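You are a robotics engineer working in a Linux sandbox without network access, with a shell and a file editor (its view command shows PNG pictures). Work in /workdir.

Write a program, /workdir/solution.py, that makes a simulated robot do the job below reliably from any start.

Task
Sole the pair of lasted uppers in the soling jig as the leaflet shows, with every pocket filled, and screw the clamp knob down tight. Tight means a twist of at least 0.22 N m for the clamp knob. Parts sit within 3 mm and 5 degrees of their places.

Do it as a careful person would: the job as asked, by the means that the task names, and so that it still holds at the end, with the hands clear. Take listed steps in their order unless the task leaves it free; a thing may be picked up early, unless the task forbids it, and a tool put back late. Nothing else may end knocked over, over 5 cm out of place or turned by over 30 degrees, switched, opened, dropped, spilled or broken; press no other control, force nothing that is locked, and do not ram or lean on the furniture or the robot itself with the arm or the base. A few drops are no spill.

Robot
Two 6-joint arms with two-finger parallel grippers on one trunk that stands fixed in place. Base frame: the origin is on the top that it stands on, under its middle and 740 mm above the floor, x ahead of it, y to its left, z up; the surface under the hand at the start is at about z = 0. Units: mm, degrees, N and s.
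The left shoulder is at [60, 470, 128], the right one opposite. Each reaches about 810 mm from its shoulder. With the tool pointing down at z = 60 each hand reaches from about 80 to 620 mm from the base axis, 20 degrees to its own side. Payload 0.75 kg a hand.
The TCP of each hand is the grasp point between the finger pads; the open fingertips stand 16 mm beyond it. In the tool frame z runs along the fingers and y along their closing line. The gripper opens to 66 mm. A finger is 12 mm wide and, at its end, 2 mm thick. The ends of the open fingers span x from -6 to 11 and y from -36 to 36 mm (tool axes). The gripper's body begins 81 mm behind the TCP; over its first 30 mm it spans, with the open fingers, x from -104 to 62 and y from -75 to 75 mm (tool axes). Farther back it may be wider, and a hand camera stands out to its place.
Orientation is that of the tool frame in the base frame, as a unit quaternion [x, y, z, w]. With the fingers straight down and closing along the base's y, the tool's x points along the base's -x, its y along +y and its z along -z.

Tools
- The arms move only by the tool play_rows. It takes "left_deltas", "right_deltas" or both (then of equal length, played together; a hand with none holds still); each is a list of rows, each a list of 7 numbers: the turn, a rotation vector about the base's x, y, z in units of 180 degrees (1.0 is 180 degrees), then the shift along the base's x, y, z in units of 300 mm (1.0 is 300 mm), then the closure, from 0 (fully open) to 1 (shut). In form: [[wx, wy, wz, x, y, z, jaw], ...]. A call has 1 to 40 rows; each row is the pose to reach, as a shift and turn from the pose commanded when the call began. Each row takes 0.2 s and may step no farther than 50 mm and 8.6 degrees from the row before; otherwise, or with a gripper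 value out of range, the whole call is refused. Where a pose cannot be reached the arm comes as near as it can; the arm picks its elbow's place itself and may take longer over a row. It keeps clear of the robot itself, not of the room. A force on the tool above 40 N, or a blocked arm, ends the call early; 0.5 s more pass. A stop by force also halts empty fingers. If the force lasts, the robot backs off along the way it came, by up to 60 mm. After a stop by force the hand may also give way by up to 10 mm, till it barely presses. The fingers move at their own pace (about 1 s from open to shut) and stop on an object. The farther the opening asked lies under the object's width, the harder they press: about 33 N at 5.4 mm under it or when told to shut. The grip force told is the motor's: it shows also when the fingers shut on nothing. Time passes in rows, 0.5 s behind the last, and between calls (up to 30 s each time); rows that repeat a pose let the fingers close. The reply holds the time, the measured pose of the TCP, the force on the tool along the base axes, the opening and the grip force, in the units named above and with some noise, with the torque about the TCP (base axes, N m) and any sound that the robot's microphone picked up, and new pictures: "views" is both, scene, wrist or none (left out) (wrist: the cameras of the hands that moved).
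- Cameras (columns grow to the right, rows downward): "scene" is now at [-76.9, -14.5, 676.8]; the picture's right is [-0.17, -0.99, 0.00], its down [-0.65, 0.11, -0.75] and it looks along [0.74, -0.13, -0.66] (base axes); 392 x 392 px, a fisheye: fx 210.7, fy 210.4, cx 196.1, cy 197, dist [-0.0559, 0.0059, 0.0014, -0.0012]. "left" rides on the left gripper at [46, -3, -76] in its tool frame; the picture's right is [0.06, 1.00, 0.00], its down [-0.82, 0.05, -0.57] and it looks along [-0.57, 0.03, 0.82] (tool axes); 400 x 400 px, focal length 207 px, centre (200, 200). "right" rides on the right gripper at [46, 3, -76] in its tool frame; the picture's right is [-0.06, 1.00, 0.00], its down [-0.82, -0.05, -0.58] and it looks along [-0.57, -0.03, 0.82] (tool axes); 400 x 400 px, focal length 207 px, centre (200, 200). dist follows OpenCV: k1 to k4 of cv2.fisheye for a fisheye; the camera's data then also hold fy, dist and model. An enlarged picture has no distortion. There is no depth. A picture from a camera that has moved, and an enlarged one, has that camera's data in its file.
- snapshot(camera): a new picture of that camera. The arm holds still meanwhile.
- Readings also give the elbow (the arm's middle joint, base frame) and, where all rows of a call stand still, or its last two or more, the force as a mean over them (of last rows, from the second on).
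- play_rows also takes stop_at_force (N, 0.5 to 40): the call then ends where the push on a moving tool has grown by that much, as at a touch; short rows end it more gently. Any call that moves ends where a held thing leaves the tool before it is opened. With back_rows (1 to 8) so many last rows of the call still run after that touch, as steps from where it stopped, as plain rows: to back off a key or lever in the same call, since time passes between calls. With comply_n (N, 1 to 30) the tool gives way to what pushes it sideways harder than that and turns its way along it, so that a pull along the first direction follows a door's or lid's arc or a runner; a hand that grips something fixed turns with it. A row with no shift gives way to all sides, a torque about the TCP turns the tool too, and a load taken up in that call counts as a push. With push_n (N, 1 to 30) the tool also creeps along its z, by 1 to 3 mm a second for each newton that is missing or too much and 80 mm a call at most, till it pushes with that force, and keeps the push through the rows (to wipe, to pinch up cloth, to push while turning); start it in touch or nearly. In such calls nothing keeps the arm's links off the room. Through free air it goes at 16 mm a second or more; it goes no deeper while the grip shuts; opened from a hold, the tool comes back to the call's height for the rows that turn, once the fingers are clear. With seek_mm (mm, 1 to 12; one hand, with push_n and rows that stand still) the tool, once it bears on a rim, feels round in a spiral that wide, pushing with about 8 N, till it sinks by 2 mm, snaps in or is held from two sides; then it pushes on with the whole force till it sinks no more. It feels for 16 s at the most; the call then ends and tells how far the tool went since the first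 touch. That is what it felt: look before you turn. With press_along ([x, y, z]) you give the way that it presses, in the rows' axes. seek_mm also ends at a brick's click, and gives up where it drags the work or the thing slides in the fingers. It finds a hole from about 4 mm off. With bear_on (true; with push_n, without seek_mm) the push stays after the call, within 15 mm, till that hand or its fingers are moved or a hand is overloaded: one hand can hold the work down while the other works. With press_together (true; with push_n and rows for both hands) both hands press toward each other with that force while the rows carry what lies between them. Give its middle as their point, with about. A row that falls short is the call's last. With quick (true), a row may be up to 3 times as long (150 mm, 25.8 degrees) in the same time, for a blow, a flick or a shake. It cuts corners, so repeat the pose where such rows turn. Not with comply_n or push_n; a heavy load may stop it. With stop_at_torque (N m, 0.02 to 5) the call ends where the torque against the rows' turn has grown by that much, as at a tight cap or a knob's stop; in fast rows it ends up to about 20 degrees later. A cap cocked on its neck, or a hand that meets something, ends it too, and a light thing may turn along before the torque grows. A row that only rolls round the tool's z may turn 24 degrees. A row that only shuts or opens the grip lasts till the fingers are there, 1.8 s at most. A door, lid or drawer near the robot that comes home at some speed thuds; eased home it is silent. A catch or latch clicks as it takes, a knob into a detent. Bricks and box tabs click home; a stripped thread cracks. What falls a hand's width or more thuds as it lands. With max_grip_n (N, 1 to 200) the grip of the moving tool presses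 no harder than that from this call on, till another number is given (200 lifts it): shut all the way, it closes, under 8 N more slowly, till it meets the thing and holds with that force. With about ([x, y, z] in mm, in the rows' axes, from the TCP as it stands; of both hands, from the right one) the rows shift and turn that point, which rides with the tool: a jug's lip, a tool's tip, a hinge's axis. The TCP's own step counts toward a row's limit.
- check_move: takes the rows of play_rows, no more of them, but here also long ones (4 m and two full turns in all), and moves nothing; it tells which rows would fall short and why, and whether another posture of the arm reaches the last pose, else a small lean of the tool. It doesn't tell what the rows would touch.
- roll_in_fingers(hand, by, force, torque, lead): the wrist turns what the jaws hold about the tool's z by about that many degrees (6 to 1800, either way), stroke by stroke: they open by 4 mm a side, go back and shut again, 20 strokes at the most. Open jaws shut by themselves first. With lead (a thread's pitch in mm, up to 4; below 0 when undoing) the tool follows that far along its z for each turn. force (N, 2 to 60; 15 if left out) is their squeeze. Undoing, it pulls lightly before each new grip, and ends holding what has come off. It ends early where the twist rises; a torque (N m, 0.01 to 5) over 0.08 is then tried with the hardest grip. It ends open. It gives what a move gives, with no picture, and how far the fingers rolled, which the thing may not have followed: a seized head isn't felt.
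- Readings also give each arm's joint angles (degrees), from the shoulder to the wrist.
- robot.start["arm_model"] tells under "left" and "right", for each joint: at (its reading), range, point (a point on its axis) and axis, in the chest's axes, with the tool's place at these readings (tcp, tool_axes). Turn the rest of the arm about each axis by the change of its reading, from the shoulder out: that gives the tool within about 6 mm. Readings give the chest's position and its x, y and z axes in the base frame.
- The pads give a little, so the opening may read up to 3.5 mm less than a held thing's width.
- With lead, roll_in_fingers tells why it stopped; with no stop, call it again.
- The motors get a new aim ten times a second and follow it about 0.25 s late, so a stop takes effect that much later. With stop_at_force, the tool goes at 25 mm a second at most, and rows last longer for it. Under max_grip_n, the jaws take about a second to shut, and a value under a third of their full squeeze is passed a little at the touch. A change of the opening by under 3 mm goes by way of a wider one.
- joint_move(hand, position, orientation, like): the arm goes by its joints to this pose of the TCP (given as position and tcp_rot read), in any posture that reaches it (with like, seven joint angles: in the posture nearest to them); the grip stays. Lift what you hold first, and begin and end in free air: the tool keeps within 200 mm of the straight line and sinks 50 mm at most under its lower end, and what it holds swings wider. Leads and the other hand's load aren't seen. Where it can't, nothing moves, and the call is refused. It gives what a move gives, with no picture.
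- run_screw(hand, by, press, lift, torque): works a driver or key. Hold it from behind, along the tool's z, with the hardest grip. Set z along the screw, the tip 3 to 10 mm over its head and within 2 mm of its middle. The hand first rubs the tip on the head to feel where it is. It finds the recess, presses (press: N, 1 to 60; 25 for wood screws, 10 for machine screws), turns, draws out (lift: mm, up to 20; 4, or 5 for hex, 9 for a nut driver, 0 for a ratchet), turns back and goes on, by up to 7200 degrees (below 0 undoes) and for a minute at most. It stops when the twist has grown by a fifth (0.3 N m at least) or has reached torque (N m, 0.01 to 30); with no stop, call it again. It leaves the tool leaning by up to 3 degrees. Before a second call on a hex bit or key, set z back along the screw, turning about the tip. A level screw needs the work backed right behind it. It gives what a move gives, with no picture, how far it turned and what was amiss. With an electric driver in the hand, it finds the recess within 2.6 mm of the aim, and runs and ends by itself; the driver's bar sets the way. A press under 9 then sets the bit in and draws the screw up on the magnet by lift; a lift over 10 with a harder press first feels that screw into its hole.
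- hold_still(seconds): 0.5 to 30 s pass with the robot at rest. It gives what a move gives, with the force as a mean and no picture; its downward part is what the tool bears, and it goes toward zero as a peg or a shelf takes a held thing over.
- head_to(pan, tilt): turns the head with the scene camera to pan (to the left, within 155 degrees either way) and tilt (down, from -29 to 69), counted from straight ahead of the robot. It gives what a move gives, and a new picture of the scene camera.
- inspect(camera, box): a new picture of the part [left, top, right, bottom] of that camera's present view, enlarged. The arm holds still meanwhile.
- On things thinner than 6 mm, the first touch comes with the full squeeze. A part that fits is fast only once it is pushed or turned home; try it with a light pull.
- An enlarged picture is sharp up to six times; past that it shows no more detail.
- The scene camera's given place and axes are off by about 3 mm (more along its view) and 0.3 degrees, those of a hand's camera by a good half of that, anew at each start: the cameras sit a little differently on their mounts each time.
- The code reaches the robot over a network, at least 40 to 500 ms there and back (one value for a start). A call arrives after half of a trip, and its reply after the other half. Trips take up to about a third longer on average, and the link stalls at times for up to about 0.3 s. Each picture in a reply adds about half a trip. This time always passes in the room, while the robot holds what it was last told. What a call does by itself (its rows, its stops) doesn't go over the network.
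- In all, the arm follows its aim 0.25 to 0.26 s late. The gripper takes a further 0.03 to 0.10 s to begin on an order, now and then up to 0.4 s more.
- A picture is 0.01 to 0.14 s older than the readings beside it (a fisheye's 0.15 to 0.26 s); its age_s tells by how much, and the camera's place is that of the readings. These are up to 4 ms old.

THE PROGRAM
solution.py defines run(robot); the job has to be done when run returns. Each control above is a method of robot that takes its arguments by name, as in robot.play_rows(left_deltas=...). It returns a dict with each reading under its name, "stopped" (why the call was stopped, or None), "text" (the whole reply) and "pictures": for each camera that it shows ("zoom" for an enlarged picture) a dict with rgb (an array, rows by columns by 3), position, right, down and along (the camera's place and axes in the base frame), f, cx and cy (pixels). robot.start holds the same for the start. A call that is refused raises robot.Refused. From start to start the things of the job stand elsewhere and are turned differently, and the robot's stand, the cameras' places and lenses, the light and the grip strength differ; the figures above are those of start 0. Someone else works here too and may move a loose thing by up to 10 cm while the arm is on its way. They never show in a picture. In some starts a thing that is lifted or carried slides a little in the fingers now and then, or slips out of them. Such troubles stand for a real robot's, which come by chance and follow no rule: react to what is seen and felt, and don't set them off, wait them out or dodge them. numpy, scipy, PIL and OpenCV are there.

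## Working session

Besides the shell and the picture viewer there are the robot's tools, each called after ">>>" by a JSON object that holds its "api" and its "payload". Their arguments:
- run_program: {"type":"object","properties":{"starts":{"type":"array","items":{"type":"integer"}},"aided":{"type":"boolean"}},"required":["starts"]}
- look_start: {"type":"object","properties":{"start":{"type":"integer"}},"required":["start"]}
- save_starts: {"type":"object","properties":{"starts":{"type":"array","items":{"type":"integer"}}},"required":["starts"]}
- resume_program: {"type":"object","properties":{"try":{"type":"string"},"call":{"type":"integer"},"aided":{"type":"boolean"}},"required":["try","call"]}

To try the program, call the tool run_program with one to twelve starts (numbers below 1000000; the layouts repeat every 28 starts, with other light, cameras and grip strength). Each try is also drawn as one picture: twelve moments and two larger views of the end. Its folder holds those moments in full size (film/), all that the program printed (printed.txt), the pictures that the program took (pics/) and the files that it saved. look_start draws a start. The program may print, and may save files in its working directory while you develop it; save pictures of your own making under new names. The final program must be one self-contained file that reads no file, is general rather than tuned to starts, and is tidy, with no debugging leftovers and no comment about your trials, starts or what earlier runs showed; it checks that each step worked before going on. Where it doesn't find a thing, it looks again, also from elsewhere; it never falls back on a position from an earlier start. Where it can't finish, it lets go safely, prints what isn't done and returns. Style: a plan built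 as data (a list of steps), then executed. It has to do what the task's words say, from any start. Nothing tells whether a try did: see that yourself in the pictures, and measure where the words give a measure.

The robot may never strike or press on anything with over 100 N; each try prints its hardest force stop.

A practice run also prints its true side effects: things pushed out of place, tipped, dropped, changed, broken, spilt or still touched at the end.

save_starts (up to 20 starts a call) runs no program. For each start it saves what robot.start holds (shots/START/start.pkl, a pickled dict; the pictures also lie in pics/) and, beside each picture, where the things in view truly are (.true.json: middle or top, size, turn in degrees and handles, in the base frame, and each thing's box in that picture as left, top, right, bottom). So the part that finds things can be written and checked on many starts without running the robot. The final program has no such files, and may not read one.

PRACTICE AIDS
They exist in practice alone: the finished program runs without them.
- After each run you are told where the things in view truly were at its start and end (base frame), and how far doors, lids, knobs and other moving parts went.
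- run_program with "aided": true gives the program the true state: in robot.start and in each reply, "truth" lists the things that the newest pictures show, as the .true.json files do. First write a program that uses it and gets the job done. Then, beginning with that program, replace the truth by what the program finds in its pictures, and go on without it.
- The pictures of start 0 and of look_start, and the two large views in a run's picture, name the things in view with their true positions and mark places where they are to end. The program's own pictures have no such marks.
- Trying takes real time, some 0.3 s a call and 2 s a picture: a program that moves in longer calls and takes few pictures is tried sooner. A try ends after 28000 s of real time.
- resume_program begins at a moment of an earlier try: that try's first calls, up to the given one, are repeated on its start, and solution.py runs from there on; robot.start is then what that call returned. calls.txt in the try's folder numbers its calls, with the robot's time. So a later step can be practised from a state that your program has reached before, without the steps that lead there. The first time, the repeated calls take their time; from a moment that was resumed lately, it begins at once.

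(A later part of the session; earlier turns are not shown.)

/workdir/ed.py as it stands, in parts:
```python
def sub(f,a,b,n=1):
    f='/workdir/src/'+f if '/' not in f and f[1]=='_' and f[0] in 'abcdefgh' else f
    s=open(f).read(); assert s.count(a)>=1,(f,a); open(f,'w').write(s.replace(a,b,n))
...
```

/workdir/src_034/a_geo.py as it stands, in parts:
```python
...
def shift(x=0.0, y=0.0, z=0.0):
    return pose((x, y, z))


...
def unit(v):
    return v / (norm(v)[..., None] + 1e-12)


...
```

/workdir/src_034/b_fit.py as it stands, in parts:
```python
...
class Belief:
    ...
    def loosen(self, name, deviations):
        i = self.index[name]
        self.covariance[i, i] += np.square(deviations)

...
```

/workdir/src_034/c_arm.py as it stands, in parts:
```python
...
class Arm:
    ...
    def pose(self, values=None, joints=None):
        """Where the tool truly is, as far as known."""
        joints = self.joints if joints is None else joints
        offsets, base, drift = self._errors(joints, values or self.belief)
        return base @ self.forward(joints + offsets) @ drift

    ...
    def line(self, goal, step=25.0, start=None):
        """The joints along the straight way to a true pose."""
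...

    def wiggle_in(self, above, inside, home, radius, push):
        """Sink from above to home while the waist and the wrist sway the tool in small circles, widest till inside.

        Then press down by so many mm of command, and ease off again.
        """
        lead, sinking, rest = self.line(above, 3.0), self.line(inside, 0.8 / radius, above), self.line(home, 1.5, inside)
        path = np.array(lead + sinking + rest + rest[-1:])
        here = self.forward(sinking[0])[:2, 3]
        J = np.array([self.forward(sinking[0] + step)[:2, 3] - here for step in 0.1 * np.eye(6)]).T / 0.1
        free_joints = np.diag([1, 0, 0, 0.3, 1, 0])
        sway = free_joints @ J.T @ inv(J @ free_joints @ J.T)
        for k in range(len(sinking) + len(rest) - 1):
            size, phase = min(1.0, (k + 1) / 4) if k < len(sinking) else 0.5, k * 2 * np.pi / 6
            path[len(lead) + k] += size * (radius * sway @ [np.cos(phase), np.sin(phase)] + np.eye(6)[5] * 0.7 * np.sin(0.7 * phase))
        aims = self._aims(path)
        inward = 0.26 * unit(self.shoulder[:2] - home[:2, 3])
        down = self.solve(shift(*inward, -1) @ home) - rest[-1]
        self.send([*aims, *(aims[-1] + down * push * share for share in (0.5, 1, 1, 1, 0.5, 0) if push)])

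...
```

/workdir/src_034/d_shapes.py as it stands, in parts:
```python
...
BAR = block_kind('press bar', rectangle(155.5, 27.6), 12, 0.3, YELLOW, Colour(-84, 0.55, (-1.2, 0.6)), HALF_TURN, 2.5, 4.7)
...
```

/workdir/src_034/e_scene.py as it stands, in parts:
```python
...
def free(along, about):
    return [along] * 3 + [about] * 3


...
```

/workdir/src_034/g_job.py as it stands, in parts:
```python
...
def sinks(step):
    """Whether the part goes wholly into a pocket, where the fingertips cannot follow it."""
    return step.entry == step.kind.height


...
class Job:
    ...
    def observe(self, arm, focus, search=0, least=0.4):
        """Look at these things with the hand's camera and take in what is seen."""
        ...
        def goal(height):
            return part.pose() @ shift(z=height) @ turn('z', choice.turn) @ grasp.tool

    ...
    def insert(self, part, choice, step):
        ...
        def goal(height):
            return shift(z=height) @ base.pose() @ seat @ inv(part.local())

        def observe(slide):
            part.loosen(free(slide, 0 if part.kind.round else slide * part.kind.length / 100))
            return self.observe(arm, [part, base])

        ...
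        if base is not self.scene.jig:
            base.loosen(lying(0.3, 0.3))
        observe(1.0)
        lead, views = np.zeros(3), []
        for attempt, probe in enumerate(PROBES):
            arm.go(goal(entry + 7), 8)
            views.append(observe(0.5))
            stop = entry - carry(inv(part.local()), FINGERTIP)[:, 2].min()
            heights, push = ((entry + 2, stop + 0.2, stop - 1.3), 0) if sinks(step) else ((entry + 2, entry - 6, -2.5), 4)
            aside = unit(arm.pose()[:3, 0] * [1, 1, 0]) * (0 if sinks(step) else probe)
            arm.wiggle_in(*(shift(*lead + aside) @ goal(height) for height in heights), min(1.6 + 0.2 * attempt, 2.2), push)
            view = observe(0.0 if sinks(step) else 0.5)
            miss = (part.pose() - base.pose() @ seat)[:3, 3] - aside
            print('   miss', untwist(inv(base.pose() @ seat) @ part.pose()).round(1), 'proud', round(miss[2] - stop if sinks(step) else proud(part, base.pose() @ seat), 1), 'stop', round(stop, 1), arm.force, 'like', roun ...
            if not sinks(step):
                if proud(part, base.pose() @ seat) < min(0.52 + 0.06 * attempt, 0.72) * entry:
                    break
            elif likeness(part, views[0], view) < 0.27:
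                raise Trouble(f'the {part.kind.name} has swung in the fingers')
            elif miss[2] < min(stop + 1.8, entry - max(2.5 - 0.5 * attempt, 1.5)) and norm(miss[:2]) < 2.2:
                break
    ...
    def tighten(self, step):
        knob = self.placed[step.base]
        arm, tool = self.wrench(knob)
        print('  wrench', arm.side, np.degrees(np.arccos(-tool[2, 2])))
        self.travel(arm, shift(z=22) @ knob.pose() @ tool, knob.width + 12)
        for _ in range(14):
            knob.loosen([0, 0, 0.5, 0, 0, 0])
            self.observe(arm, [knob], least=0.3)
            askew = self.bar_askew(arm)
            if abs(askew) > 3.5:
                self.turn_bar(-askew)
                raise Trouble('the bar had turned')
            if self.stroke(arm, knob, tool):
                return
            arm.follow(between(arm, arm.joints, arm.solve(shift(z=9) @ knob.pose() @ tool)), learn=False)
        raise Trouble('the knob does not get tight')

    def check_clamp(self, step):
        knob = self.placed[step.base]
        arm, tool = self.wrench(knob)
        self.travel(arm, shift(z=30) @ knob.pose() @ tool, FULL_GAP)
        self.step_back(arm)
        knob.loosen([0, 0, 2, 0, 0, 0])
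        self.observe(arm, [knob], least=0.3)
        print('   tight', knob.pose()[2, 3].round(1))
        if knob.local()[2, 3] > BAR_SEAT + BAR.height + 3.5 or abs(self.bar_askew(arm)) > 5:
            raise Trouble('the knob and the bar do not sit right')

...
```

```bash
cd /workdir && cat x_pad.py; cat mk.py; cat t_dev.py; cat S.py; cat ed.py
```

```text
def wig(self, above, inside, home, radius, prof, pace):
    lead, sinking, rest = self.line(above, 3.0), self.line(inside, pace, above), self.line(home, 1.5, inside)
    path = np.array(lead + sinking + rest + rest[-1:])
    here = self.forward(sinking[0])[:2, 3]
    J = np.array([self.forward(sinking[0] + step)[:2, 3] - here for step in 0.1 * np.eye(6)]).T / 0.1
    free_joints = np.diag([1, 0, 0, 0.3, 1, 0])
    sway = free_joints @ J.T @ inv(J @ free_joints @ J.T); n = len(sinking)
    for k in range(n + len(rest) - 1):
        size = {'const': min(1.0, (k + 1) / 4), 'grow': max(0, (k + 1 - 0.35 * n) / (0.65 * n))}[prof] if k < n else 0.5
        phase = k * 2 * np.pi / 6
        path[len(lead) + k] += size * (radius * sway @ [np.cos(phase), np.sin(phase)] + np.eye(6)[5] * 0.7 * np.sin(0.7 * phase) * (radius > 0))
    self.send(self._aims(path))
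VAR = [('A', 1.6, 'const', 0.5, 0.0), ('B', 1.6, 'const', 0.5, 0.6), ('C', 0.8, 'const', 0.5, 0.6), ('D', 0.0, 'const', 0.5, 0.6), ('E', 1.6, 'const', 0.22, 0.6), ('F', 2.0, 'grow', 0.25, 0.6), ('G', 0.9, 'const', 0.22, 0.6)]
def _run(robot):
    global VERBOSE
    job = Job(robot)
    for step in PLAN[:5]: job.carry_out(step)
    VERBOSE = False; rng = np.random.default_rng(int(abs(job.scene.parts[0].pose()[0, 3]) * 1000))
    for name in ('left outer pad', 'right outer pad', 'left inner pad', 'left arch shank', 'left heel pad', 'right heel pad', 'left outer pad'):
        step = next(s for s in PLAN if s.name == name); STATE['step'] = name; print('== ' + name + ' call 0 t 0')
        try:
            part, choice, spot = job.choose(step)
            if spot is not None: continue
            job.pick(part, choice)
            arm, base, entry = choice.arm, job.placed[step.base], step.entry
            seat = step.seat @ turn('z', choice.place_turn)
            goal = lambda h: shift(z=h) @ base.pose() @ seat @ inv(part.local())
            def observe(slide):
                part.loosen(free(slide, 0 if part.kind.round else slide * part.kind.length / 100)); return job.observe(arm, [part, base], least=0.25)
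            job.travel(arm, goal(entry + 30)); base.loosen(lying(0.3, 0.3)); observe(1.0)
            for j, v in enumerate(rng.permutation(len(VAR))):
                tag, radius, prof, pace, bias = VAR[v]
                if j: arm.go(goal(entry + 25), 8)
                arm.go(goal(entry + 7), 8); v0 = observe(0.5)
                stop = entry - carry(inv(part.local()), FINGERTIP)[:, 2].min()
                lead = -bias * unit(arm.pose()[:3, 0] * [1, 1, 0])
                wig(arm, *(shift(*lead) @ goal(h) for h in (entry + 2, stop + 0.2, stop - 1.3)), radius, prof, pace)
                view = observe(0.0); miss = (part.pose() - base.pose() @ seat)[:3, 3]; like = likeness(part, v0, view)
                res = 'swung' if like < 0.27 else 'in' if miss[2] < min(stop + 1.8, entry - 2.0) and norm(miss[:2]) < 2.2 else 'rim'
                print('  RES', name.replace(' ', '_'), arm.side, j, tag, res, round(stop, 1), *untwist(inv(base.pose() @ seat) @ part.pose())[:3].round(1), round(like, 2))
                if res == 'swung': break
        except Trouble as e: print('  TROUBLE', e)
        try:
            job.clear_hands(); job.survey()
        except Trouble as e: print('  TROUBLE', e)
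import sys,glob
# mk.py [extra file | python statement]... -> solution.py from src/*.py
s=''.join(open(f).read() for f in sorted(glob.glob('src/*.py')))
import base64
for e in sys.argv[1:]: s+='\nRESUME='+repr(base64.b64encode(open(e,'rb').read()))+'\n' if e.endswith('.pkl') else '\n\n'+(open(e).read() if e.endswith('.py') else e+'\n')
open('solution.py','w').write(s); compile(s,'solution.py','exec'); print(len(s.splitlines()),'lines')
import pickle, time, traceback, copy, builtins
_OUT = []
def print(*a, **k):
    _OUT.append(' '.join(map(str, a)))
np.set_printoptions(precision=2, suppress=True, linewidth=200)
LOG, STATE, _look, _run, _tiles = [], dict(step='prep', n=0), Scene.look, run, Scene.tiles
def _draw(fit, view, text):
    im = cv2.resize(np.clip(view.rgb[..., ::-1], 0, 255).astype(np.uint8), None, fx=1.5, fy=1.5, interpolation=cv2.INTER_CUBIC)
    for e, (f, w) in zip(fit.edges, fit.picks):
        for u, k in zip(e.pixels, w):
            cv2.circle(im, tuple(np.round(((u + .5) * 1.5 - .5) * 16).astype(int)), 14, (0, 255, 0) if k > .4 else (0, 0, 255), -1, cv2.LINE_AA, 4)
    cv2.putText(im, text, (3, 14), 0, .5, (0, 255, 255))
    return im
def look(self, arm, view, focus, *a, **k):
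    fit = _look(self, arm, view, focus, *a, **k); STATE['n'] += 1; n = STATE['n']
    txt = ' '.join(f'{t.name[-11:]}:{fit.score[t]:.2f}/{fit.count[t]:.0f}' for t in focus)
    d = untwist(inv(arm.pose()) @ arm.pose(fit.values))
    if VERBOSE: print(f'  L{n} {txt} sur {fit.surprise:.1f} arm {d[:3].round(1)} own {(fit.values[focus[0].name] - self.belief[focus[0].name]).round(1)}')
    cv2.imwrite(f'L{n:03d}.jpg', _draw(fit, view, f'{n} {STATE["step"]} {txt}'))
    LOG.append(dict(n=n, step=STATE['step'], view={**view.__dict__, 'rgb': view.rgb.astype(np.uint8)}, cam=arm.camera(fit.values), tool=arm.pose(fit.values), gap=arm.gap, side=arm.side, joints=arm.joints,
                    focus=[t.name for t in focus], things={t.name: (t.kind.name, t.pose(fit.values)) for t in self.things()}))
    return fit
def tiles(self):
    v = _tiles(self); LOG.append(dict(n=-1, tiles=[{**t.__dict__, 'rgb': t.rgb.astype(np.uint8)} for t in v])); return v
Scene.look, Scene.tiles = look, tiles
def _wrap(cls, name, after):
    old = getattr(cls, name)
    def new(self, *a, **k):
        r = old(self, *a, **k); after(self, r, *a, **k); return r
    setattr(cls, name, new)
_wrap(Arm, 'set_gap', lambda s, r, g: print(f'  gap {g:.1f} -> {s.gap} {s.grip}N z {s.pose()[2,3]:.1f} F {s.force}'))
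_wrap(Job, 'choose', lambda s, r, step, *a: print(f'  choice {r[0].name} {r[0].pose()[:2,3].round()} {r[1].arm.side} cost {r[1].cost:.1f} w {r[1].grasp.width:.0f} lean {np.degrees(np.arccos(min(1,-r[1].grasp.tool[2,2]))):.0f}', 'RELAY' if r[2] is not None else ''))
def _known(s, r, views, *a):
    print('  found: missing', [p.name for p in s.missing()], 'raised', [(p.name, *p.middle().round().tolist()) for p in s.loose() if p.known and p.middle()[2] > 1])
    if len(views) == 1: STATE['n'] += 1; cv2.imwrite(f'L{STATE["n"]:03d}.jpg', views[0].rgb[..., ::-1].astype(np.uint8)); LOG.append(dict(n=-2, view={**views[0].__dict__, 'rgb': views[0].rgb.astype(np.uint8)}, cam=a[0](views[0], s.belief))); print(f'  L{STATE["n"]} search')
_wrap(Scene, 'find_parts', _known)
_wrap(Job, 'examine', lambda s, r, p: print('  examined', p.name, p.middle().round(1), round(yaw_of(p.pose())), 'tilt', round(tilt_of(p.pose()), 1), s.belief.deviation(p.name)))
class Counting:
    def __init__(s, r): s.r, s.start, s.Refused, s.calls, s.clock = r, r.start, r.Refused, 0, 0
    def __getattr__(s, name):
        def f(**k):
            rep = getattr(s.r, name)(**k); s.calls += 1; s.clock = rep.get('clock', s.clock)
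            for key in rep:
                if 'sound' in key or 'hear' in key: print('  SOUND', rep[key])
            if rep.get('stopped'): print('  STOP', name, rep['stopped'])
            if name == 'play_rows' and 'short' in rep['text']: print('  SHORT', [l for l in rep['text'].split('\n') if 'short' in l])
            return rep
        return f
STOP, TOURS, RESUME, MOVES, VERBOSE = None, (), None, False, True
def _go(s, r, goal, step=25.0, **k):
    if MOVES and step <= 8: print('    go', step, (s.pose()[:3, 3] - goal[:3, 3]).round(1), untwist(s.pose() @ inv(goal))[3:].round(1))
_wrap(Arm, 'go', _go)
def dump(job):
    nm = lambda p: None if p is None else getattr(p, 'name', None) or p.side
    return dict(belief=job.belief.__dict__, calls=job.robot.calls, placed={k: v.name for k, v in job.placed.items()},
                arms=[{k: v for k, v in a.__dict__.items() if k not in ('robot', 'belief', 'reply')} for a in job.arms],
                things={t.name: {**{k: v for k, v in t.__dict__.items() if k not in ('belief', 'kind')}, 'parent': nm(t.parent)} for t in [job.scene.jig, job.scene.leaflet] + job.scene.parts})
def restore(robot, d):
    init = Arm.__init__
    def fake(self, robot, side, belief): self.__dict__.update(d['arms'][side == 'right']); self.robot, self.belief = robot, belief
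    Arm.__init__ = fake; job = Job(robot); Arm.__init__ = init
    job.belief.__dict__.update(d['belief']); T = {t.name: t for t in [job.scene.jig, job.scene.leaflet] + job.scene.parts}; T.update({a.side: a for a in job.arms})
    for n, v in d['things'].items(): T[n].__dict__.update(v); T[n].parent = T.get(v['parent'])
    job.placed = {k: T[v] for k, v in d['placed'].items()}
    return job
def tour(job, step):
    part = job.placed[step.name]; STATE['step'] = 'tour ' + step.name; ground = job.scene.ground()
    for side in ('left', 'right'):
        arm = job.arms[side == 'right']; sign = SIDES[side]; arm.closure = 0.0; n = 0
        c = carry(job.scene.jig.pose(), [-10, 50 * sign, part.pose()[2, 3] + part.kind.height / 2])
        for yaw, lean, bearing, dist in ((0, 5, 0, 200), (90, 10, -90, 200), (-90, 25, -90, 210), (170, 10, -30, 200), (-140, 30, -40, 220), (40, 35, -50, 210), (-40, 20, -40, 190), (130, 25, -60, 220)):
            R = turn('z', sign * bearing) @ turn('y', -lean) @ turn('z', sign * (yaw - bearing)) @ DOWN
            for extra in (0, 30, 60):
                T = shift(*(c - (dist + extra) * carry(R, [-0.12, 0, 0.99]) - carry(R, arm.mount()[:3, 3]))) @ R
                if arm.slack(arm.solve(T)) < 0 or ground.room(carry(shift(z=-10) @ T, hand_points(FULL_GAP))) < 11: continue
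                try: job.travel(arm, T); job.observe(arm, [job.scene.jig], least=0.0)
                except Trouble as e: print(e)
                break
def _step(name):
    old = getattr(Job, name)
    def new(self, step):
        STATE['step'] = step.name; print(f'== {step.name} call {self.robot.calls} t {self.robot.clock:.0f}')
        if step.name == STOP: raise SystemExit
        r = old(self, step)
        if step.name in TOURS: tour(self, step)
        return r
    setattr(Job, name, new)
for _n in {s.action for s in PLAN} - {'clear_hands'}: _step(_n)
def run(robot):
    robot = Counting(robot); t0 = time.time()
    try:
        if RESUME:
            d = pickle.loads(__import__('base64').b64decode(RESUME)); robot.calls = d['calls']; job = restore(robot, d)
            if 'EXPERIMENT' in globals(): EXPERIMENT(job)
            else:
                for step in PLAN:
                    if step.name not in job.placed and not job.carry_out(step): break
                job.clear_hands()
        else: _run(robot)
    except SystemExit: pass
    except Exception: print('CRASH', traceback.format_exc())
    print('END calls', robot.calls, 't', robot.clock, 'real', round(time.time() - t0))
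    pickle.dump(LOG, open('log.pkl', 'wb')); open('out.txt', 'w').write('\n'.join(_OUT) + '\n')
    builtins.print('\n'.join(l[-300:] for l in _OUT if not l.startswith((' ', '==')))[-700:])
import sys,glob,re
# S.py run: one line per step
for f in sorted(glob.glob(f'/workdir/runs/{sys.argv[1]}*/out.txt')):
    print(f.split('/')[-2]); cur=''; last=0
    for l in open(f):
        l=l.rstrip()
        if l.startswith('=='):
            if cur and (len(sys.argv)<3 or re.search(sys.argv[2],cur)): print(cur)
            cur=re.sub(r' call (\d+) t .*',r' c\1',l[3:]).replace('left','L').replace('right','R')
        elif 'choice' in l: cur+=' '+re.sub(r'.*\] (.)\w+ cost (\S+) w (\d+) lean (\d+)',r'\1 \2 w\3 l\4',l)
        elif l.startswith('   miss'): cur+=' |'+re.sub(r'\s+',' ',l[8:l.index('proud')+10])
        elif l.startswith('   rests'): cur+=' R'+re.sub(r'\s+',' ',l[9:])
        elif l.startswith('   touch'): cur+=' T'+l.split()[1]
        elif l.startswith('  L'): m=re.match(r'  L(\d+)',l); last=m.group(1)
        elif not l.startswith(('  gap','   tw','   stroke','  STOP','   stop','  found: missing [] raised []')): cur+=f' !!L{last} '+l[-90:]
    print(cur)
def sub(f,a,b,n=1):
    f='/workdir/src/'+f if '/' not in f and f[1]=='_' and f[0] in 'abcdefgh' else f
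    s=open(f).read(); assert s.count(a)>=1,(f,a); open(f,'w').write(s.replace(a,b,n))
def between(f,a,b,new):
    f='/workdir/src/'+f if '/' not in f and f[1]=='_' and f[0] in 'abcdefgh' else f
    s=open(f).read(); i=s.index(a); j=s.index(b,i) if b else len(s); open(f,'w').write(s[:i]+new+s[j:])
```

```bash
cd /workdir && cat src/f_plan.py src/e_scene.py
```

```text
# ---------------------------------------------------------------- choosing grips and ways

Grasp = namedtuple('Grasp', 'tool width cost')
Choice = namedtuple('Choice', 'cost arm grasp turn tool place_turn', defaults=[None] * 5)
Rake = namedtuple('Rake', 'cost arm tool gap way')
NO_CHOICE = Choice(np.inf)
LEANS, CANTS = (0, -6, 6, -12, 12, -20, 20, -28, 28, -36, 36), (0, -8, 8, -15, 15, -22, 22)


@cache
def grasps(kind):
    """The tool poses, in a kind's own frame, that it can be held with: leaning about the closing line, or canted across it."""
    result = []
    for grip, lean, cant in product(kind.grips, LEANS, CANTS[:1] if kind.round else CANTS):
        drop = grip.width * np.tan(np.radians(abs(cant)))
        lower_tip = min(grip.tips, kind.height - 2.2 - drop)
        if lower_tip >= 2.0:
            R = turn('z', grip.yaw) @ DOWN @ turn('x', cant) @ turn('y', lean)
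            tips = carry(R, FINGERTIP)
            tool = shift(grip.x, grip.y, lower_tip + drop / 2) @ shift(*-tips.mean(0)[:2], -tips[:, 2].min()) @ R
            result.append(Grasp(tool, grip.width, grip.cost + (lean / 15) ** 2 + (ROUGH + (cant / 10) ** 2 if cant else 0)))
    return result


def station_cost(arm, ground, points, T, rise):
    """How awkward it is for the tool to come down to T from that much higher."""
    slack = arm.slack(arm.solve(T))
    if slack < 0:
        return np.inf
    room = ground.room(carry(T, points))
    if room < 0:
        return np.inf
    slack = min(slack, arm.slack(arm.solve(shift(z=rise) @ T)))
    return 12 / (1 + room) + 20 / (4 + slack) if slack >= 0 else np.inf


def by_cost(choices):
    return sorted((choice for choice in choices if choice.cost < np.inf), key=lambda choice: choice.cost)


def stations(holds, ground, kind, T, rise=30):
    """The ways in which these holds (arm, grasp) fit a part at T."""
    found = []
    for arm, grasp in holds:
        points = hand_points(grasp.width + 5)
        for angle in kind.turns:
            tool = T @ turn('z', angle) @ grasp.tool
            found.append(Choice(grasp.cost + station_cost(arm, ground, points, tool, rise), arm, grasp, angle, tool))
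    return by_cost(found)


def pairings(picks, places):
    """The ways to pick a part up with a hold that also serves to put it down."""
    best = {(place.arm, id(place.grasp)): place for place in reversed(places)}
    pairs = ((pick, best.get((pick.arm, id(pick.grasp)), NO_CHOICE)) for pick in picks)
    return by_cost(pick._replace(cost=pick.cost + place.cost - pick.grasp.cost, place_turn=place.turn) for pick, place in pairs)


def permitted(choices):
    return (choice for choice in choices if not choice.arm.barred(choice.tool, choice.grasp.width + 12))


def holds_in(choices):
    return list({(choice.arm, id(choice.grasp)): (choice.arm, choice.grasp) for choice in choices}.values())


def free_spots(ground, kind, near):
    """Some poses near a point at which a part can lie on the table with room all round."""
    grid = sorted(((x, y) for x in range(185, 440, 30) for y in range(-420, 421, 30)
                   if np.hypot(x - 60, abs(y) - 470) > 240), key=lambda p: norm(np.subtract(p, near)))
    yaws = [0] if kind.round else range(0, 360 // len(kind.turns), 45)
    margin = skin(prism(grown(kind.blocks[0][0], 6), 1, 3), 6)
    spots = (flat(x, y, 0, yaw) for x, y in grid for yaw in yaws)
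    return list(islice((spot for spot in spots if ground.room(carry(spot, margin)) >= 11), 12 * len(yaws)))


def relay(holds, ground, part, places):
    """The best way to move a part to a free spot from which it can be put in its place: (cost, choice, spot)."""
    kind, best = part.kind, (np.inf, None, None)
    picks = list(islice(permitted(stations(holds, ground, kind, part.pose())), 4))
    if picks and places:
        for spot in free_spots(ground, kind, (200, (picks[0].arm.shoulder[1] + places[0].arm.shoulder[1]) * 0.3)):
            first = pairings(picks, stations(holds_in(picks), ground, kind, spot))
            second = pairings(stations(holds_in(places)[:4], ground, kind, spot), places)
            if first and second and first[0].cost + second[0].cost < best[0]:
                best = first[0].cost + second[0].cost, first[0], spot
    return best


def rakes(arms, ground, part):
    """The ways to set the fingertips down behind a low part, and to draw it over the table to where a grip fits."""
    kind, found = part.kind, []
    body, gap = carry(part.pose(), kind.skin), 0.3 * kind.grips[0].width
    points = hand_points(gap)
    for bearing in range(0, 360, 12) if kind.height < 30 else ():
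        way, aside = turn('z', bearing)[:3, :2].T
        moves = [shift(*far * way) for far in (0, 25, 50, 75, 100)]
        if min(ground.room(carry(move, body + [0, 0, 1])) for move in moves[1:]) < 3:
            continue
        for askew, lean, yaw in product((0, -24, 24, -48, 48, -72, 72), (20, 35, 45, 53), (0, 180, -25, 25, 155, 205)):
            R = turn('z', bearing + askew) @ turn('y', lean) @ turn('z', yaw) @ DOWN
            tool = shift(*part.middle() + [0, 0, max(2.0, kind.height - 7)] - min(carry(R, points), key=lambda point: point[2])) @ R
            fingers = carry(tool, points)
            gaps = fingers[fingers[:, 2] < kind.height, None] - body
            tool = shift(*-way * (2 + (gaps @ way)[np.abs(gaps @ aside) < 4].max())) @ tool
            for arm in arms:
                if station_cost(arm, ground, points, tool, 30) < np.inf:
                    cost = max(station_cost(arm, ground, points, move @ tool, 30) for move in moves)
                    found.append(Rake(cost + (lean + abs(askew) + abs(wrap(yaw, 180))) / 20, arm, tool, gap, 100 * way))
    holds = list(product(arms, grasps(kind)))
    return (rake for rake in by_cost(found)
            if not rake.arm.barred(rake.tool, gap) and stations(holds, ground, kind, shift(*0.7 * rake.way) @ part.pose()))


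def raised(arm, T, height, pull=0.0):
    """The joints for the tool at least this high above T, drawn toward the shoulder as far as it takes."""
    toward = np.r_[unit(arm.shoulder[:2] - T[:2, 3]), 0]
    for extra in range(0, 200, 10):
        joints = arm.solve(shift(*(toward * (pull + extra))) @ shift(z=max(0.0, height - T[2, 3])) @ T)
        if arm.slack(joints) >= -2:
            return joints
    return None


def between(arm, a, b):
    """Evenly spaced joints from a (left out) to b."""
    tools = [arm.forward(a + (b - a) * share) for share in np.linspace(0, 1, 7)]
    steps = np.array([untwist(inv(one) @ other) for one, other in zip(tools, tools[1:])])
    count = int(6 * max(norm(steps[:, :3]).max() / 38, norm(steps[:, 3:]).max() / 7)) + 1
    return [a + (b - a) * (k + 1) / count for k in range(count)]


def route(arm, ground, points, goal):
    """The lowest way to these joints on which the points (tool frame) keep clear of everything."""
    start, end = arm.pose(), arm.pose(joints=goal)
    ends = [carry(T, points[::40]) for T in (start, end)]
    best, lowest = (-np.inf, None), min(start[2, 3], end[2, 3])
    ways = [(height, pull) for height in (0, 90, 120, 150, 180, 215, 250, 300) for pull in (0, 70, 150) if not 0 < height < lowest]
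    for height, pull in sorted(ways, key=lambda way: way[0] + way[1]):
        corners = [arm.joints, raised(arm, start, height, pull), raised(arm, end, height, pull), goal]
        if any(corner is None for corner in corners):
            continue
        path = [joints for a, b in zip(corners, corners[1:]) if norm(a - b) > 0.3 for joints in between(arm, a, b) + [b]] or [goal]
        spare = 0.0
        for a, b in zip([arm.joints] + path, path):
            for share in (0.33, 0.67, 1.0):
                T = arm.pose(joints=a + (b - a) * share)
                away = min(norm(carry(T, points[::40]) - there).max() for there in ends)
                need = np.clip((away - 12) / 4, 0, 15)
                if need:
                    spare = min(spare, ground.room(carry(shift(z=-need) @ T, points)) - min(need, 11))
            if spare <= best[0]:
                break
        if spare > -1:
            return path
        best = max(best, (spare, path), key=lambda entry: entry[0])
    if best[0] < -7:
        raise Trouble('there is no clear way')
    return best[1]


# ---------------------------------------------------------------- where things are

class Thing:
    """Something in the scene. It rides on its parent (an arm or another thing), or lies on the table."""

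    def __init__(self, belief, name, kind):
        self.belief, self.name, self.kind = belief, name, kind
        self.parent, self.known, self.done, self.unsure, self.width = None, False, False, False, 0.0

    def put(self, T, spread, parent=None, pivot=np.eye(4)):
        """Take it to be at T in its parent's frame, give or take the spread about the pivot."""
        self.parent, self.known, self.before, self.after = parent, True, T @ pivot, inv(pivot)
        self.belief.reset(self.name, spread)

    def local(self, values=None):
        return self.before @ twist((values or self.belief)[self.name]) @ self.after

    def pose(self, values=None):
        return self.local(values) if self.parent is None else self.parent.pose(values) @ self.local(values)

    def middle(self):
        return carry(self.pose(), self.kind.middle)

    def shapes(self):
        return self.kind.sunk if self.done else self.kind.shapes

    def lineage(self):
        return [self] + (self.parent.lineage() if isinstance(self.parent, Thing) else [])

    def loosen(self, spread):
        self.belief.loosen(self.name, spread)


def lying(across, yaw):
    """The spread of something that lies flat."""
    return [across, across, 0.1, 0.05, 0.05, yaw]


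def free(along, about):
    return [along] * 3 + [about] * 3


class Ground:
    """The height of everything on the table, and the same widened by several margins."""

    CORNER, SIZE = np.array([-200, -850]), np.array([1100, 1700])
    MARGINS = (0, 1, 2, 3, 4, 6, 8, 11, 15)

    def __init__(self, blocks):
        level = np.zeros(self.SIZE, np.uint8)
        for outline, height in sorted(blocks, key=lambda block: block[1]):
            corners = np.round((outline - self.CORNER)[:, ::-1] * 8).astype(np.int32)
            cv2.fillPoly(level, [corners], int(np.clip(height, 0, 255)), shift=3)
        levels = [level]
        for step in np.diff(self.MARGINS):
            shape = cv2.MORPH_RECT if len(levels) == 2 else cv2.MORPH_ELLIPSE
            levels.append(cv2.dilate(levels[-1], cv2.getStructuringElement(shape, (2 * step + 1,) * 2)))
        self.levels = np.dstack(levels)

    def under(self, points):
        i, j = np.clip(np.round(points[:, :2] - self.CORNER).astype(int), 0, self.SIZE - 1).T
        return self.levels[i, j]

    def room(self, points):
        """The widest margin that all these points keep; -1 if one of them strikes something."""
        clear = np.all(self.under(points) <= np.minimum(points[:, 2:], 254), 0).sum()
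        return self.MARGINS[clear - 1] if clear else -1

    def resting(self, kind, T):
        """How a kind comes to lie if it is let down over the flat pose T."""
        heights = self.under(carry(T, kind.feet))[:, 0].astype(float)
        if not heights.any():
            return T
        plane = np.c_[kind.feet[:, :2], np.ones(len(heights))]
        ahead, aside, height = linprog([0, 0, 1], -plane, -heights, bounds=[(-0.5, 0.5), (-0.5, 0.5), (0, None)]).x
        return T @ twist([0, 0, height, *np.degrees(np.arctan([aside, -ahead])), 0])

    def landing(self, kind, eye, x, y, yaw):
        """The lowest resting pose of a kind whose patch shows, from the eye, as if it lay on the table at x, y."""
        for lift in (*range(0, 40, 4), *range(40, 160, 12)):
            xy = eye[:2] + ([x, y] - eye[:2]) * (1 - lift / (eye[2] - kind.patch[1]))
            T = self.resting(kind, flat(*xy, 0, yaw) @ shift(*-kind.middle))
            if carry(T, kind.middle)[2] <= lift + 2:
                break
        return T


class Overhead:
    """Pictures from one place, laid on the table's plane, in tints relative to the table's own."""

    STEP, CORNER, SIZE = 2.0, np.array([-60, -680]), (440, 680)

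    def __init__(self, views, cameras, screens):
        self.eye = cameras[0][:3, 3]
        points = at_height(self.CORNER + self.STEP * np.indices(self.SIZE).reshape(2, -1).T, 0)
        rgb, inside = np.zeros((*self.SIZE, 3), np.float32), np.zeros(self.SIZE)
        for view, camera in zip(views, cameras):
            seen = carry(inv(camera), points)
            pixels = view.pixels(seen).reshape(*self.SIZE, 2)
            depth = np.minimum(pixels, view.size - 1 - pixels).min(2) * (seen[:, 2] > 20).reshape(self.SIZE)
            better = depth > inside
            rgb[better], inside[better] = view.colours(pixels)[better], depth[better]
        valid = (inside > 0).astype(np.uint8)
        for points in screens:
            cv2.fillConvexPoly(valid, cv2.convexHull(self.cells(points)[:, ::-1].astype(np.int32)), 0)
        table = np.median(rgb[valid > 0], 0)
        tint = np.log((np.where(valid[..., None], rgb, table) + 8) / (table + 8))
        red, blue = tint[..., 0] - tint[..., 1], tint[..., 2] - tint[..., 1]
        self.hue, self.saturation = np.degrees(np.arctan2(blue, red)), np.hypot(red, blue)
        level = tint.mean(2)
        around = cv2.medianBlur(np.clip(128 + 100 * level, 0, 255).astype(np.uint8), 61) / 100 - 1.28
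        self.brightness = level - np.clip(around, -0.3, 0.3)
        slope = np.hypot(*np.gradient(cv2.GaussianBlur(level, (0, 0), 0.8)))
        self.relief = cv2.erode(cv2.dilate(slope, np.ones((7, 7))), np.ones((13, 13)))

    def cells(self, points):
        """Where points in the room show in the grid."""
        below = self.eye[:2] + (points[:, :2] - self.eye[:2]) * self.eye[2] / np.maximum(self.eye[2] - points[:, 2:], 20)
        return (below - self.CORNER) / self.STEP

    def places(self, kind, count):
        """The likeliest (x, y, yaw) for the patch of a kind's colour."""
        colour, (outline, height) = kind.colour, kind.patch
        mask = (self.brightness > colour.brightness[0]) & (self.brightness < colour.brightness[1]) & (self.relief >= colour.relief)
        if colour.hue is None:
            mask &= self.saturation < colour.saturation
        else:
            mask &= (self.saturation > colour.saturation) & (np.abs(wrap(self.hue - colour.hue)) < 20)
        nearer = 1 - height / self.eye[2]
        outline = (outline - kind.middle[:2]) / nearer / self.STEP
        half = int(norm(outline).max()) + 9
        yaws = [0] if kind.round else range(0, 180, 12)
        answers = []
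        for yaw in yaws:
            inner = np.zeros((2 * half + 1,) * 2, np.float32)
            cv2.fillPoly(inner, [np.round(outline @ turn('z', -yaw)[:2, :2] + half)[:, ::-1].astype(np.int32)], 1)
            ring = cv2.dilate(inner, np.ones((15, 15))) - cv2.dilate(inner, np.ones((7, 7)))
            answers.append(cv2.filter2D(mask.astype(np.float32), -1, inner / inner.sum() - ring / ring.sum()))
        best, which = np.max(answers, 0), np.argmax(answers, 0)
        found = []
        while len(found) < count and best.max() > 0.12:
            i, j = np.unravel_index(best.argmax(), best.shape)
            xy = self.eye[:2] + (self.CORNER + self.STEP * np.array([i, j]) - self.eye[:2]) * nearer
            if abs(xy[1]) < np.interp(xy[0], [0, 60, 150, 220], [380, 380, 540, 640]) and norm(xy) > 55:
                found.append((*xy, yaws[which[i, j]]))
            cv2.circle(best, (int(j), int(i)), int(0.8 * (half - 9)) + 5, 0, -1)
        return found


def fisheye_pixels(picture, points):
    lens = np.array([[picture['f'], 0, picture['cx']], [0, picture['fy'], picture['cy']], [0, 0, 1.0]])
    seen = carry(inv(View(picture).given), points)[None]
    return cv2.fisheye.projectPoints(seen, np.zeros(3), np.zeros(3), lens, np.array(picture['dist'], float))[0][0]


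def in_sight(view, camera, thing):
    seen = carry(inv(camera) @ thing.pose(), thing.kind.shapes[0].points)
    pixels = view.pixels(seen)
    return np.any((seen[:, 2] > 20) & np.all((pixels > -30) & (pixels < view.size + 30), 1))


class Scene:
    """The jig, the leaflet and the parts, as the cameras find them."""

    WALL = 330.0

    def __init__(self, robot, belief, kinds):
        self.robot, self.belief = robot, belief
        self.jig, self.leaflet = Thing(belief, 'jig', JIG), Thing(belief, 'leaflet', LEAFLET)
        self.parts = [Thing(belief, f'{kind.name} {number}', kind) for number, kind in enumerate(kinds)]
        self.tilts = cycle((60, 57, 63))
        belief.reset('head', [3, 3, 4, 0.3, 0.3, 0.3])

    def things(self):
        return [thing for thing in [self.jig, self.leaflet] + self.parts if thing.known]

    def loose(self, kind=None):
        return [part for part in self.parts if not part.done and kind in (None, part.kind)]

    def missing(self):
        return [part for part in self.loose() if not part.known]

    def ground(self, without=None):
        blocks = [(circle(52), 20), (circle(36), 255), (rectangle(400, 1700, self.jig.pose()[0, 3] + self.WALL + 200), 255)]
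        for y in (-470, 470):
            blocks += [(circle(106, 16, 60, y)[1::2], 6), (circle(70, 16, 60, y), 170)]
        for thing in self.things():
            if thing is not without:
                T = thing.pose()
                blocks += [(carry(T, at_height(outline, 0))[:, :2], T[2, 3] + height + 0.3) for outline, height in thing.kind.blocks]
        return Ground(blocks)

    # from the head

    def tiles(self):
        """Enlarged pictures of the whole table."""
        picture = self.robot.head_to(pan=0, tilt=next(self.tilts))['pictures']['scene']
        views = []
        for x in (170, 520):
            for y in (-370, 0, 370):
                corners = fisheye_pixels(picture, at_height(rectangle(370, 390, x, y), 0))
                middle, half = (corners.min(0) + corners.max(0)) / 2, np.ptp(corners, axis=0).max() / 2
                box = [int(v) for v in (*(middle - half), *(middle + half))]
                views.append(View(self.robot.inspect(camera='scene', box=box)['pictures']['zoom']))
        return views

    @staticmethod
    def head_camera(view, values):
        return view.given @ twist(values['head'])

    def match(self, kind, views, camera_of, start, spread, search=0, reaches=(6, 3, 2)):
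        """Lay a kind on the edges near a flat pose: the pose found, and the fit."""
        backs = [inv(camera_of(view, self.belief)) for view in views]

        def layout_of(x):
            T = start @ flat(x[0], x[1], 0, x[2])
            return [(view, shape, back @ T, True) for view, back in zip(views, backs) for shape in kind.shapes]

        x, information = np.zeros(3), prior(spread)
        if search:
            x, _ = coarse_fit(layout_of, x, information + prior(1e3, 1e3, 0.1), search)
        fit = Fit(layout_of, x, information, reaches)
        return start @ flat(fit.x[0], fit.x[1], 0, fit.x[2]), fit

    def settle_in(self, thing, T, views, camera_of, groups):
        """Enter a thing that was found at T into the belief."""
        thing.put(T, lying(20, 10))
        self.belief.accept(self.belief.fit(groups + [thing.name], lambda values: [
            (view, shape, inv(camera_of(view, values)) @ thing.pose(values), True)
            for view in views for shape in thing.kind.shapes], (2,)))
        thing.loosen(lying(0.6, 0.2 if thing is self.jig else 1.5))

    def find_fixtures(self, views):
        def best(thing, views, starts, spread, search):
            found = [self.match(thing.kind, views, self.head_camera, start, spread, search, (10, 5, 3, 2)) for start in starts]
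            T, fit = max(found, key=lambda pair: np.dot(pair[1].scores, pair[1].counts))
            if fit.merit < 0.45:
                raise Trouble(f'the {thing.name} was not found')
            self.settle_in(thing, T, views, self.head_camera, [])

        best(self.jig, views[4:5], [flat(370, 0, 0, yaw) for yaw in range(-12, 13, 4)], [80, 80, 8], 120)
        behind = [self.jig.pose() @ shift(x, y) for x in (130, 142, 160) for y in range(-120, 121, 15)]
        best(self.leaflet, views[3:], behind, [30, 60, 4], 0)

    def screens(self):
        """Points round each of the things whose colours could be taken for a part's."""
        tall = [self.leaflet] + [part for part in self.loose() if part.known and part.kind.height > 50]
        arcs = [carry(self.jig.pose(), prism(outline, PLATE_TOP, top)) for outline, top in JIG.blocks[2:]]
        return arcs + [carry(thing.pose(), np.vstack([shape.points for shape in thing.kind.shapes])) for thing in tall]

    def find_parts(self, views, camera_of, groups):
        """Look for the missing parts, the tall ones first."""
        cameras = [camera_of(view, self.belief) for view in views]
        for tall in (True, False):
            batch = [part for part in self.missing() if (part.kind.height > 50) == tall]
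            overhead, ground, sightings = Overhead(views, cameras, self.screens()), self.ground(), []
            for kind in dict.fromkeys(part.kind for part in batch):
                for place in overhead.places(kind, sum(part.kind.colour == kind.colour for part in self.parts) + 2):
                    sightings.append((*self.sighting(kind, place, ground, views, cameras, camera_of), kind))
            for score, T, view, kind in sorted(sightings, key=lambda sighting: -sighting[0]):
                wanted = [part for part in batch if part.kind is kind and not part.known]
                eye, top = cameras[0][:3, 3], kind.middle + [0, 0, kind.patch[1]]
                rivals = [carry(part.pose(), part.kind.middle + [0, 0, part.kind.patch[1]]) for part in self.parts
                          if part.known and (not part.done or part.kind.colour == kind.colour)]
                if score > 0.5 and wanted and all(norm(np.cross(unit(carry(T, top) - eye), rival - eye)) > 9 for rival in rivals):
                    self.settle_in(wanted[0], T, [view], camera_of, groups)

    def sighting(self, kind, place, ground, views, cameras, camera_of):
        """How well a kind fits round a patch of its colour, its pose there, and the view that shows it."""
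        x, y, yaw = place
        centred = [np.abs(view.pixels(carry(inv(camera), [[x, y, kind.patch[1]]]))[0] - view.size / 2).max()
                   for view, camera in zip(views, cameras)]
        view, eye = views[np.argmin(centred)], cameras[0][:3, 3]
        extra = range(0, 360, 24) if kind.height > 50 else {1: HALF_TURN, 2: (0, 45, 90, 135)}.get(len(kind.turns), (0,))
        found = [self.match(kind, [view], camera_of, ground.landing(kind, eye, x, y, yaw + e), [8, 8, 12], 10) for e in extra]
        T, _ = max(found, key=lambda pair: pair[1].merit)
        found += [self.match(kind, [view], camera_of, T @ offset, [8, 8, 12])
                  for offset in (shift(), shift(x=-4), shift(x=4), shift(y=-3), shift(y=3))]
        T, fit = max(found, key=lambda pair: pair[1].merit)
        return fit.merit, T, view

    # from a hand

    def look(self, arm, view, focus, search=0, guesses=({},), reaches=(8, 4, 2), near=130):
        """Fit the things in focus, their neighbours and the fingers to a picture of the hand's camera.

        The fit has a score and a count of edge samples for each thing.
        """
        camera = arm.camera()
        others = [thing for thing in self.things() if thing not in focus and in_sight(view, camera, thing)]
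        centre = arm.pose()[:2, 3]
        tracked = focus + [thing for thing in others if thing is self.jig or
                           thing is not self.leaflet and norm(thing.pose()[:2, 3] - centre) < near]
        covers = [thing for thing in others if thing not in tracked]
        fingers = [(FINGERS[side], shift(y=side * arm.gap / 2)) for side in (-1, 1)]

        def layout_from(values):
            back, hand = inv(arm.camera(values)), inv(arm.mount(values))
            return ([(view, shape, T, thing in tracked) for thing in tracked + covers
                     for T in [back @ thing.pose(values)] for shape in thing.shapes()]
                    + [(view, shape, hand @ T, False) for shape, T in fingers])

        names = list(dict.fromkeys(member.name for thing in tracked for member in thing.lineage()))
        fit = self.belief.fit(arm.groups + names, layout_from, reaches, search, guesses)
        owners = np.array([number for number, thing in enumerate(tracked) for _ in thing.shapes()])
        counts, hits = (np.bincount(owners, weights) for weights in (fit.counts, np.multiply(fit.counts, fit.scores)))
        fit.count, fit.score = dict(zip(tracked, counts)), dict(zip(tracked, hits / np.maximum(counts, 1)))
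        return fit
```

```bash
cd /workdir && cat > /tmp/e1.py <<'EOF'
from ed import *
sub('c_arm.py', '''    def wiggle_in(self, above, inside, home, radius, push):
        """Sink from above to home while the waist and the wrist sway the tool in small circles, widest till inside.

        Then press down by so many mm of command, and ease off again.
        """
        lead, sinking, rest = self.line(above, 3.0), self.line(inside, 0.8 / radius, above), self.line(home, 1.5, inside)''',
'''    def wiggle_in(self, above, inside, home, radius, push, pace=0.8):
        """Sink from above to home while the waist and the wrist sway the tool in small circles, widest till inside.

        Then press down by so many mm of command, and ease off again.
        """
        lead, sinking, rest = self.line(above, 3.0), self.line(inside, pace / radius, above), self.line(home, 1.5, inside)''')
sub('g_job.py', '''        def observe(slide):
            part.loosen(free(slide, 0 if part.kind.round else slide * part.kind.length / 100))
            return self.observe(arm, [part, base])
''', '''        def observe(slide, least=0.4):
            part.loosen(free(slide, 0 if part.kind.round else slide * part.kind.length / 100))
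            return self.observe(arm, [part, base], least=least)
''')
sub('g_job.py', '''            heights, push = ((entry + 2, stop + 0.2, stop - 1.3), 0) if sinks(step) else ((entry + 2, entry - 6, -2.5), 4)
            aside = unit(arm.pose()[:3, 0] * [1, 1, 0]) * (0 if sinks(step) else probe)
            arm.wiggle_in(*(shift(*lead + aside) @ goal(height) for height in heights), min(1.6 + 0.2 * attempt, 2.2), push)
            view = observe(0.0 if sinks(step) else 0.5)
''', '''            heights = (entry + 2, stop + 0.2, stop - 1.3) if sinks(step) else (entry + 2, entry - 6, -2.5)
            probe, push, pace = (-0.6, 0, 0.36) if sinks(step) else (probe, 4, 0.8)
            aside = unit(arm.pose()[:3, 0] * [1, 1, 0]) * probe
            arm.wiggle_in(*(shift(*lead + aside) @ goal(height) for height in heights), min(1.6 + 0.2 * attempt, 2.2), push, pace)
            view = observe(0.0, 0.2) if sinks(step) else observe(0.5)
''')
sub('g_job.py', 'knob.loosen([0, 0, 0.5, 0, 0, 0])', 'knob.loosen([0, 0, 0.25, 0, 0, 0])')
sub('g_job.py', 'BAR_SEAT + BAR.height + 3.5', 'BAR_SEAT + BAR.height + 5.5')
EOF
cp /tmp/e1.py ./_e1.py && python _e1.py && rm _e1.py && python mk.py t_dev.py && grep -n "BAR_SEAT\b.*=\|THREAD_START.*=\|STUD_TOP.*=" src/d_shapes.py; grep -h "tight \|stroke" runs/034_start19/out.txt runs/034_start1/out.txt; grep -h "   tight " runs/034*/out.txt
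```

```text
2028 lines
68:STUD_X, STUD_RADIUS, STUD_TOP = -41.4, 3.8, 151.7
92:BAR_SEAT, THREAD_START = 125.0, 145.0
   stroke 299 0.07 [ 0.3 -0.4 22.4] 145.4
   stroke 299 0.09 [ 0.8  0.6 24.1] 144.3
   stroke 299 0.07 [ 0.7  0.5 24.1] 143.7
   stroke 299 0.07 [ 0.5  0.3 26.2] 143.0
   stroke 299 0.02 [ 0.5 -1.3 23. ] 141.9
   stroke 299 0.08 [ 0.5 -0.5 23.3] 141.0
   stroke 299 0.08 [ 0.5  0.8 23.4] 140.2
   stroke 115 0.44 [-0.3  0.7 25.6] 139.4
   tight 140.6
   tight 140.9
   tight 140.7
   tight 140.8
   tight 140.8
   tight 140.9
   tight 141.0
   tight 141.0
   stroke 299 -0.01 [-0.7 -0.4 34.5] 144.8
   stroke 300 0.08 [-0.  -0.2 22.3] 145.3
   stroke 299 0.08 [ 0.1  0.6 23.8] 145.6
   stroke 299 0.03 [-0.4  0.6 23. ] 143.1
   stroke 299 0.07 [-0.1  1.6 23.8] 142.1
   stroke 299 0.08 [ 0.1  1.3 25.3] 141.4
   stroke 299 0.07 [ 0.2  0.5 23.8] 140.6
   stroke 299 0.03 [-0.  -0.2 25.1] 139.5
   stroke 115 0.42 [-0.6 -0.6 25. ] 138.6
   tight 140.1
   tight 140.1
   tight 139.3
   tight 137.3
   tight 138.1
   tight 139.6
   tight 137.2
   tight 140.6
   tight 140.9
   tight 140.7
   tight 140.8
   tight 140.8
   tight 140.9
   tight 141.0
   tight 141.0
   tight 139.2
   tight 139.4
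   tight 137.5
   tight 140.1
   tight 140.1
```

```bash
cd /workdir && awk '/== right arch shank/{f=1} f{print} /== left .*light/{if(f) exit}' runs/034_start19/out.txt | cut -c1-220 | head -60
```

```text
== right arch shank call 128 t 297
  choice arch shank 5 [ 368. -153.] right cost 8.7 w 34 lean 12 
  L54 rch shank 5:0.83/70 sur 1.7 arm [-0.4 -0.2 -0.1] own [-0.  -0.6  0.  -0.  -0.  -0.2]
  L55 rch shank 5:0.86/96 sur 1.4 arm [ 0.   0.  -0.2] own [-0.1 -0.   0.  -0.   0.  -0.1]
  gap 0.0 -> 0.0 17.8N z 28.0 F [-3.78 -3.08 17.44]
right arch shank: the fingers did not close on the arch shank
  gap 8.0 -> 8.2 0.1N z 28.3 F [0.96 0.67 1.97]
  found: missing [] raised []
== right arch shank call 149 t 329
  L56 rch shank 5:0.82/58 sur 1.8 arm [-0.1  0.1  0.2] own [-0.2 -0.4 -1.5  0.7 -1.3 -0.8]
  L57 rch shank 5:0.84/56 sur 2.6 arm [-0.   0.1 -0. ] own [ 1.2  0.8  3.3  0.9 -2.2  0.6]
  L58 rch shank 5:0.79/56 sur 1.3 arm [-0.3 -0.1 -0.3] own [-0.2 -0.  -0.5  0.3  1.9 -0.1]
  examined arch shank 5 [ 365.7 -152.8    0. ] 165 tilt 0.0 [1.   1.   0.1  0.05 0.05 1.  ]
  choice arch shank 5 [ 366. -153.] right cost 7.9 w 34 lean 6 
  L59 rch shank 5:0.80/68 sur 1.3 arm [-0.4 -0.1  0.2] own [-0.2 -0.9  0.  -0.   0.   0.2]
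  L60 rch shank 5:0.88/94 sur 0.9 arm [ 0.1  0.  -0.1] own [ 0.  -0.1  0.  -0.   0.  -0.1]
  STOP play_rows stopped in row 1 (right hand): the force on the tool passed its limit at 45 N (the readings are from after the stop); the commanded pose is now the measured one
right arch shank: the move ended early: stopped in row 1 (right hand): the force on the tool passed its limit at 45 N (the readings are from after the stop); the commanded pose is now the measured one
  gap 24.7 -> 24.0 0.1N z 27.5 F [1.62 0.15 1.5 ]
  found: missing [] raised []
== right arch shank call 176 t 381
  L61 rch shank 5:0.95/58 sur 1.5 arm [-0.1 -0.1  0.1] own [-0.4 -0.8 -1.8 -0.3 -1.7  0.4]
  L62 rch shank 5:0.90/58 sur 2.4 arm [0.2 0.1 0.3] own [ 1.2  0.6  3.7 -2.4 -1.4  0.3]
  L63 rch shank 5:0.88/56 sur 1.2 arm [-0.1  0.  -0. ] own [-0.3 -0.2 -1.  -0.8  2.1 -0.3]
  examined arch shank 5 [ 382.3 -158.     0. ] 166 tilt 0.0 [1.   1.   0.1  0.05 0.05 1.  ]
  choice arch shank 5 [ 382. -158.] right cost 4.1 w 34 lean 6 
  L64 rch shank 5:0.90/64 sur 1.8 arm [0.  0.1 0.2] own [-0.2  0.8  0.   0.   0.  -0.4]
  L65 rch shank 5:0.70/94 sur 2.0 arm [-0.2 -0.   0.3] own [-0.2 -0.3 -0.   0.   0.  -0.1]
  L66 rch shank 5:0.70/94 sur 2.0 arm [-0.2 -0.   0.3] own [-0.2 -0.3 -0.   0.   0.  -0.1]
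  L67 rch shank 5:0.70/94 sur 2.0 arm [-0.2 -0.   0.3] own [-0.2 -0.3 -0.   0.   0.  -0.1]
  gap 0.0 -> 32.9 23.0N z 21.7 F [-2.06 -0.64  4.27]
  L68 rch shank 5:0.64/102 t midsole 3:0.78/322 sur 3.6 arm [-0.1 -0.2 -0.1] own [ 0.2 -0.   0.9  0.2 -0.2 -0.3]
  L69 rch shank 5:0.64/102 t midsole 3:0.78/322 sur 3.7 arm [-0.1 -0.2 -0. ] own [ 0.2 -0.   0.9  0.2 -0.2 -0.3]
  L70 rch shank 5:0.64/102 t midsole 3:0.78/322 sur 3.7 arm [-0.1 -0.2 -0. ] own [ 0.2 -0.   0.9  0.2 -0.2 -0.3]
  L71 rch shank 5:0.74/102 t midsole 3:0.68/340 sur 1.7 arm [0.1 0.1 0. ] own [-0.   0.   0.4  0.1 -0.4  0.1]
  L72 rch shank 5:0.71/66 t midsole 3:0.49/348 sur 3.8 arm [-0.1  0.3 -0.1] own [ 0.1  0.  -0.1  0.  -0.1 -0. ]
  L73 rch shank 5:0.71/66 t midsole 3:0.49/348 sur 3.8 arm [-0.1  0.3 -0.1] own [ 0.1  0.  -0.1  0.  -0.1 -0. ]
  L74 rch shank 5:0.71/66 t midsole 3:0.49/348 sur 3.8 arm [-0.1  0.3 -0.1] own [ 0.1  0.  -0.1  0.  -0.1 -0. ]
   miss [-0.2  0.8  3.7  0.1  0.   0. ] proud 0.1 stop 3.6 [-3.1 -2.2  5.5] like 0.83
  gap 38.7 -> 38.7 0.1N z 49.0 F [1.55 1.18 0.62]
  gap 1.0 -> 0.0 17.9N z 63.3 F [-0.14 -0.55 -5.9 ]
   touch -0.9 [-2.  -2.9  6.3]
== left heel light call 200 t 450
```

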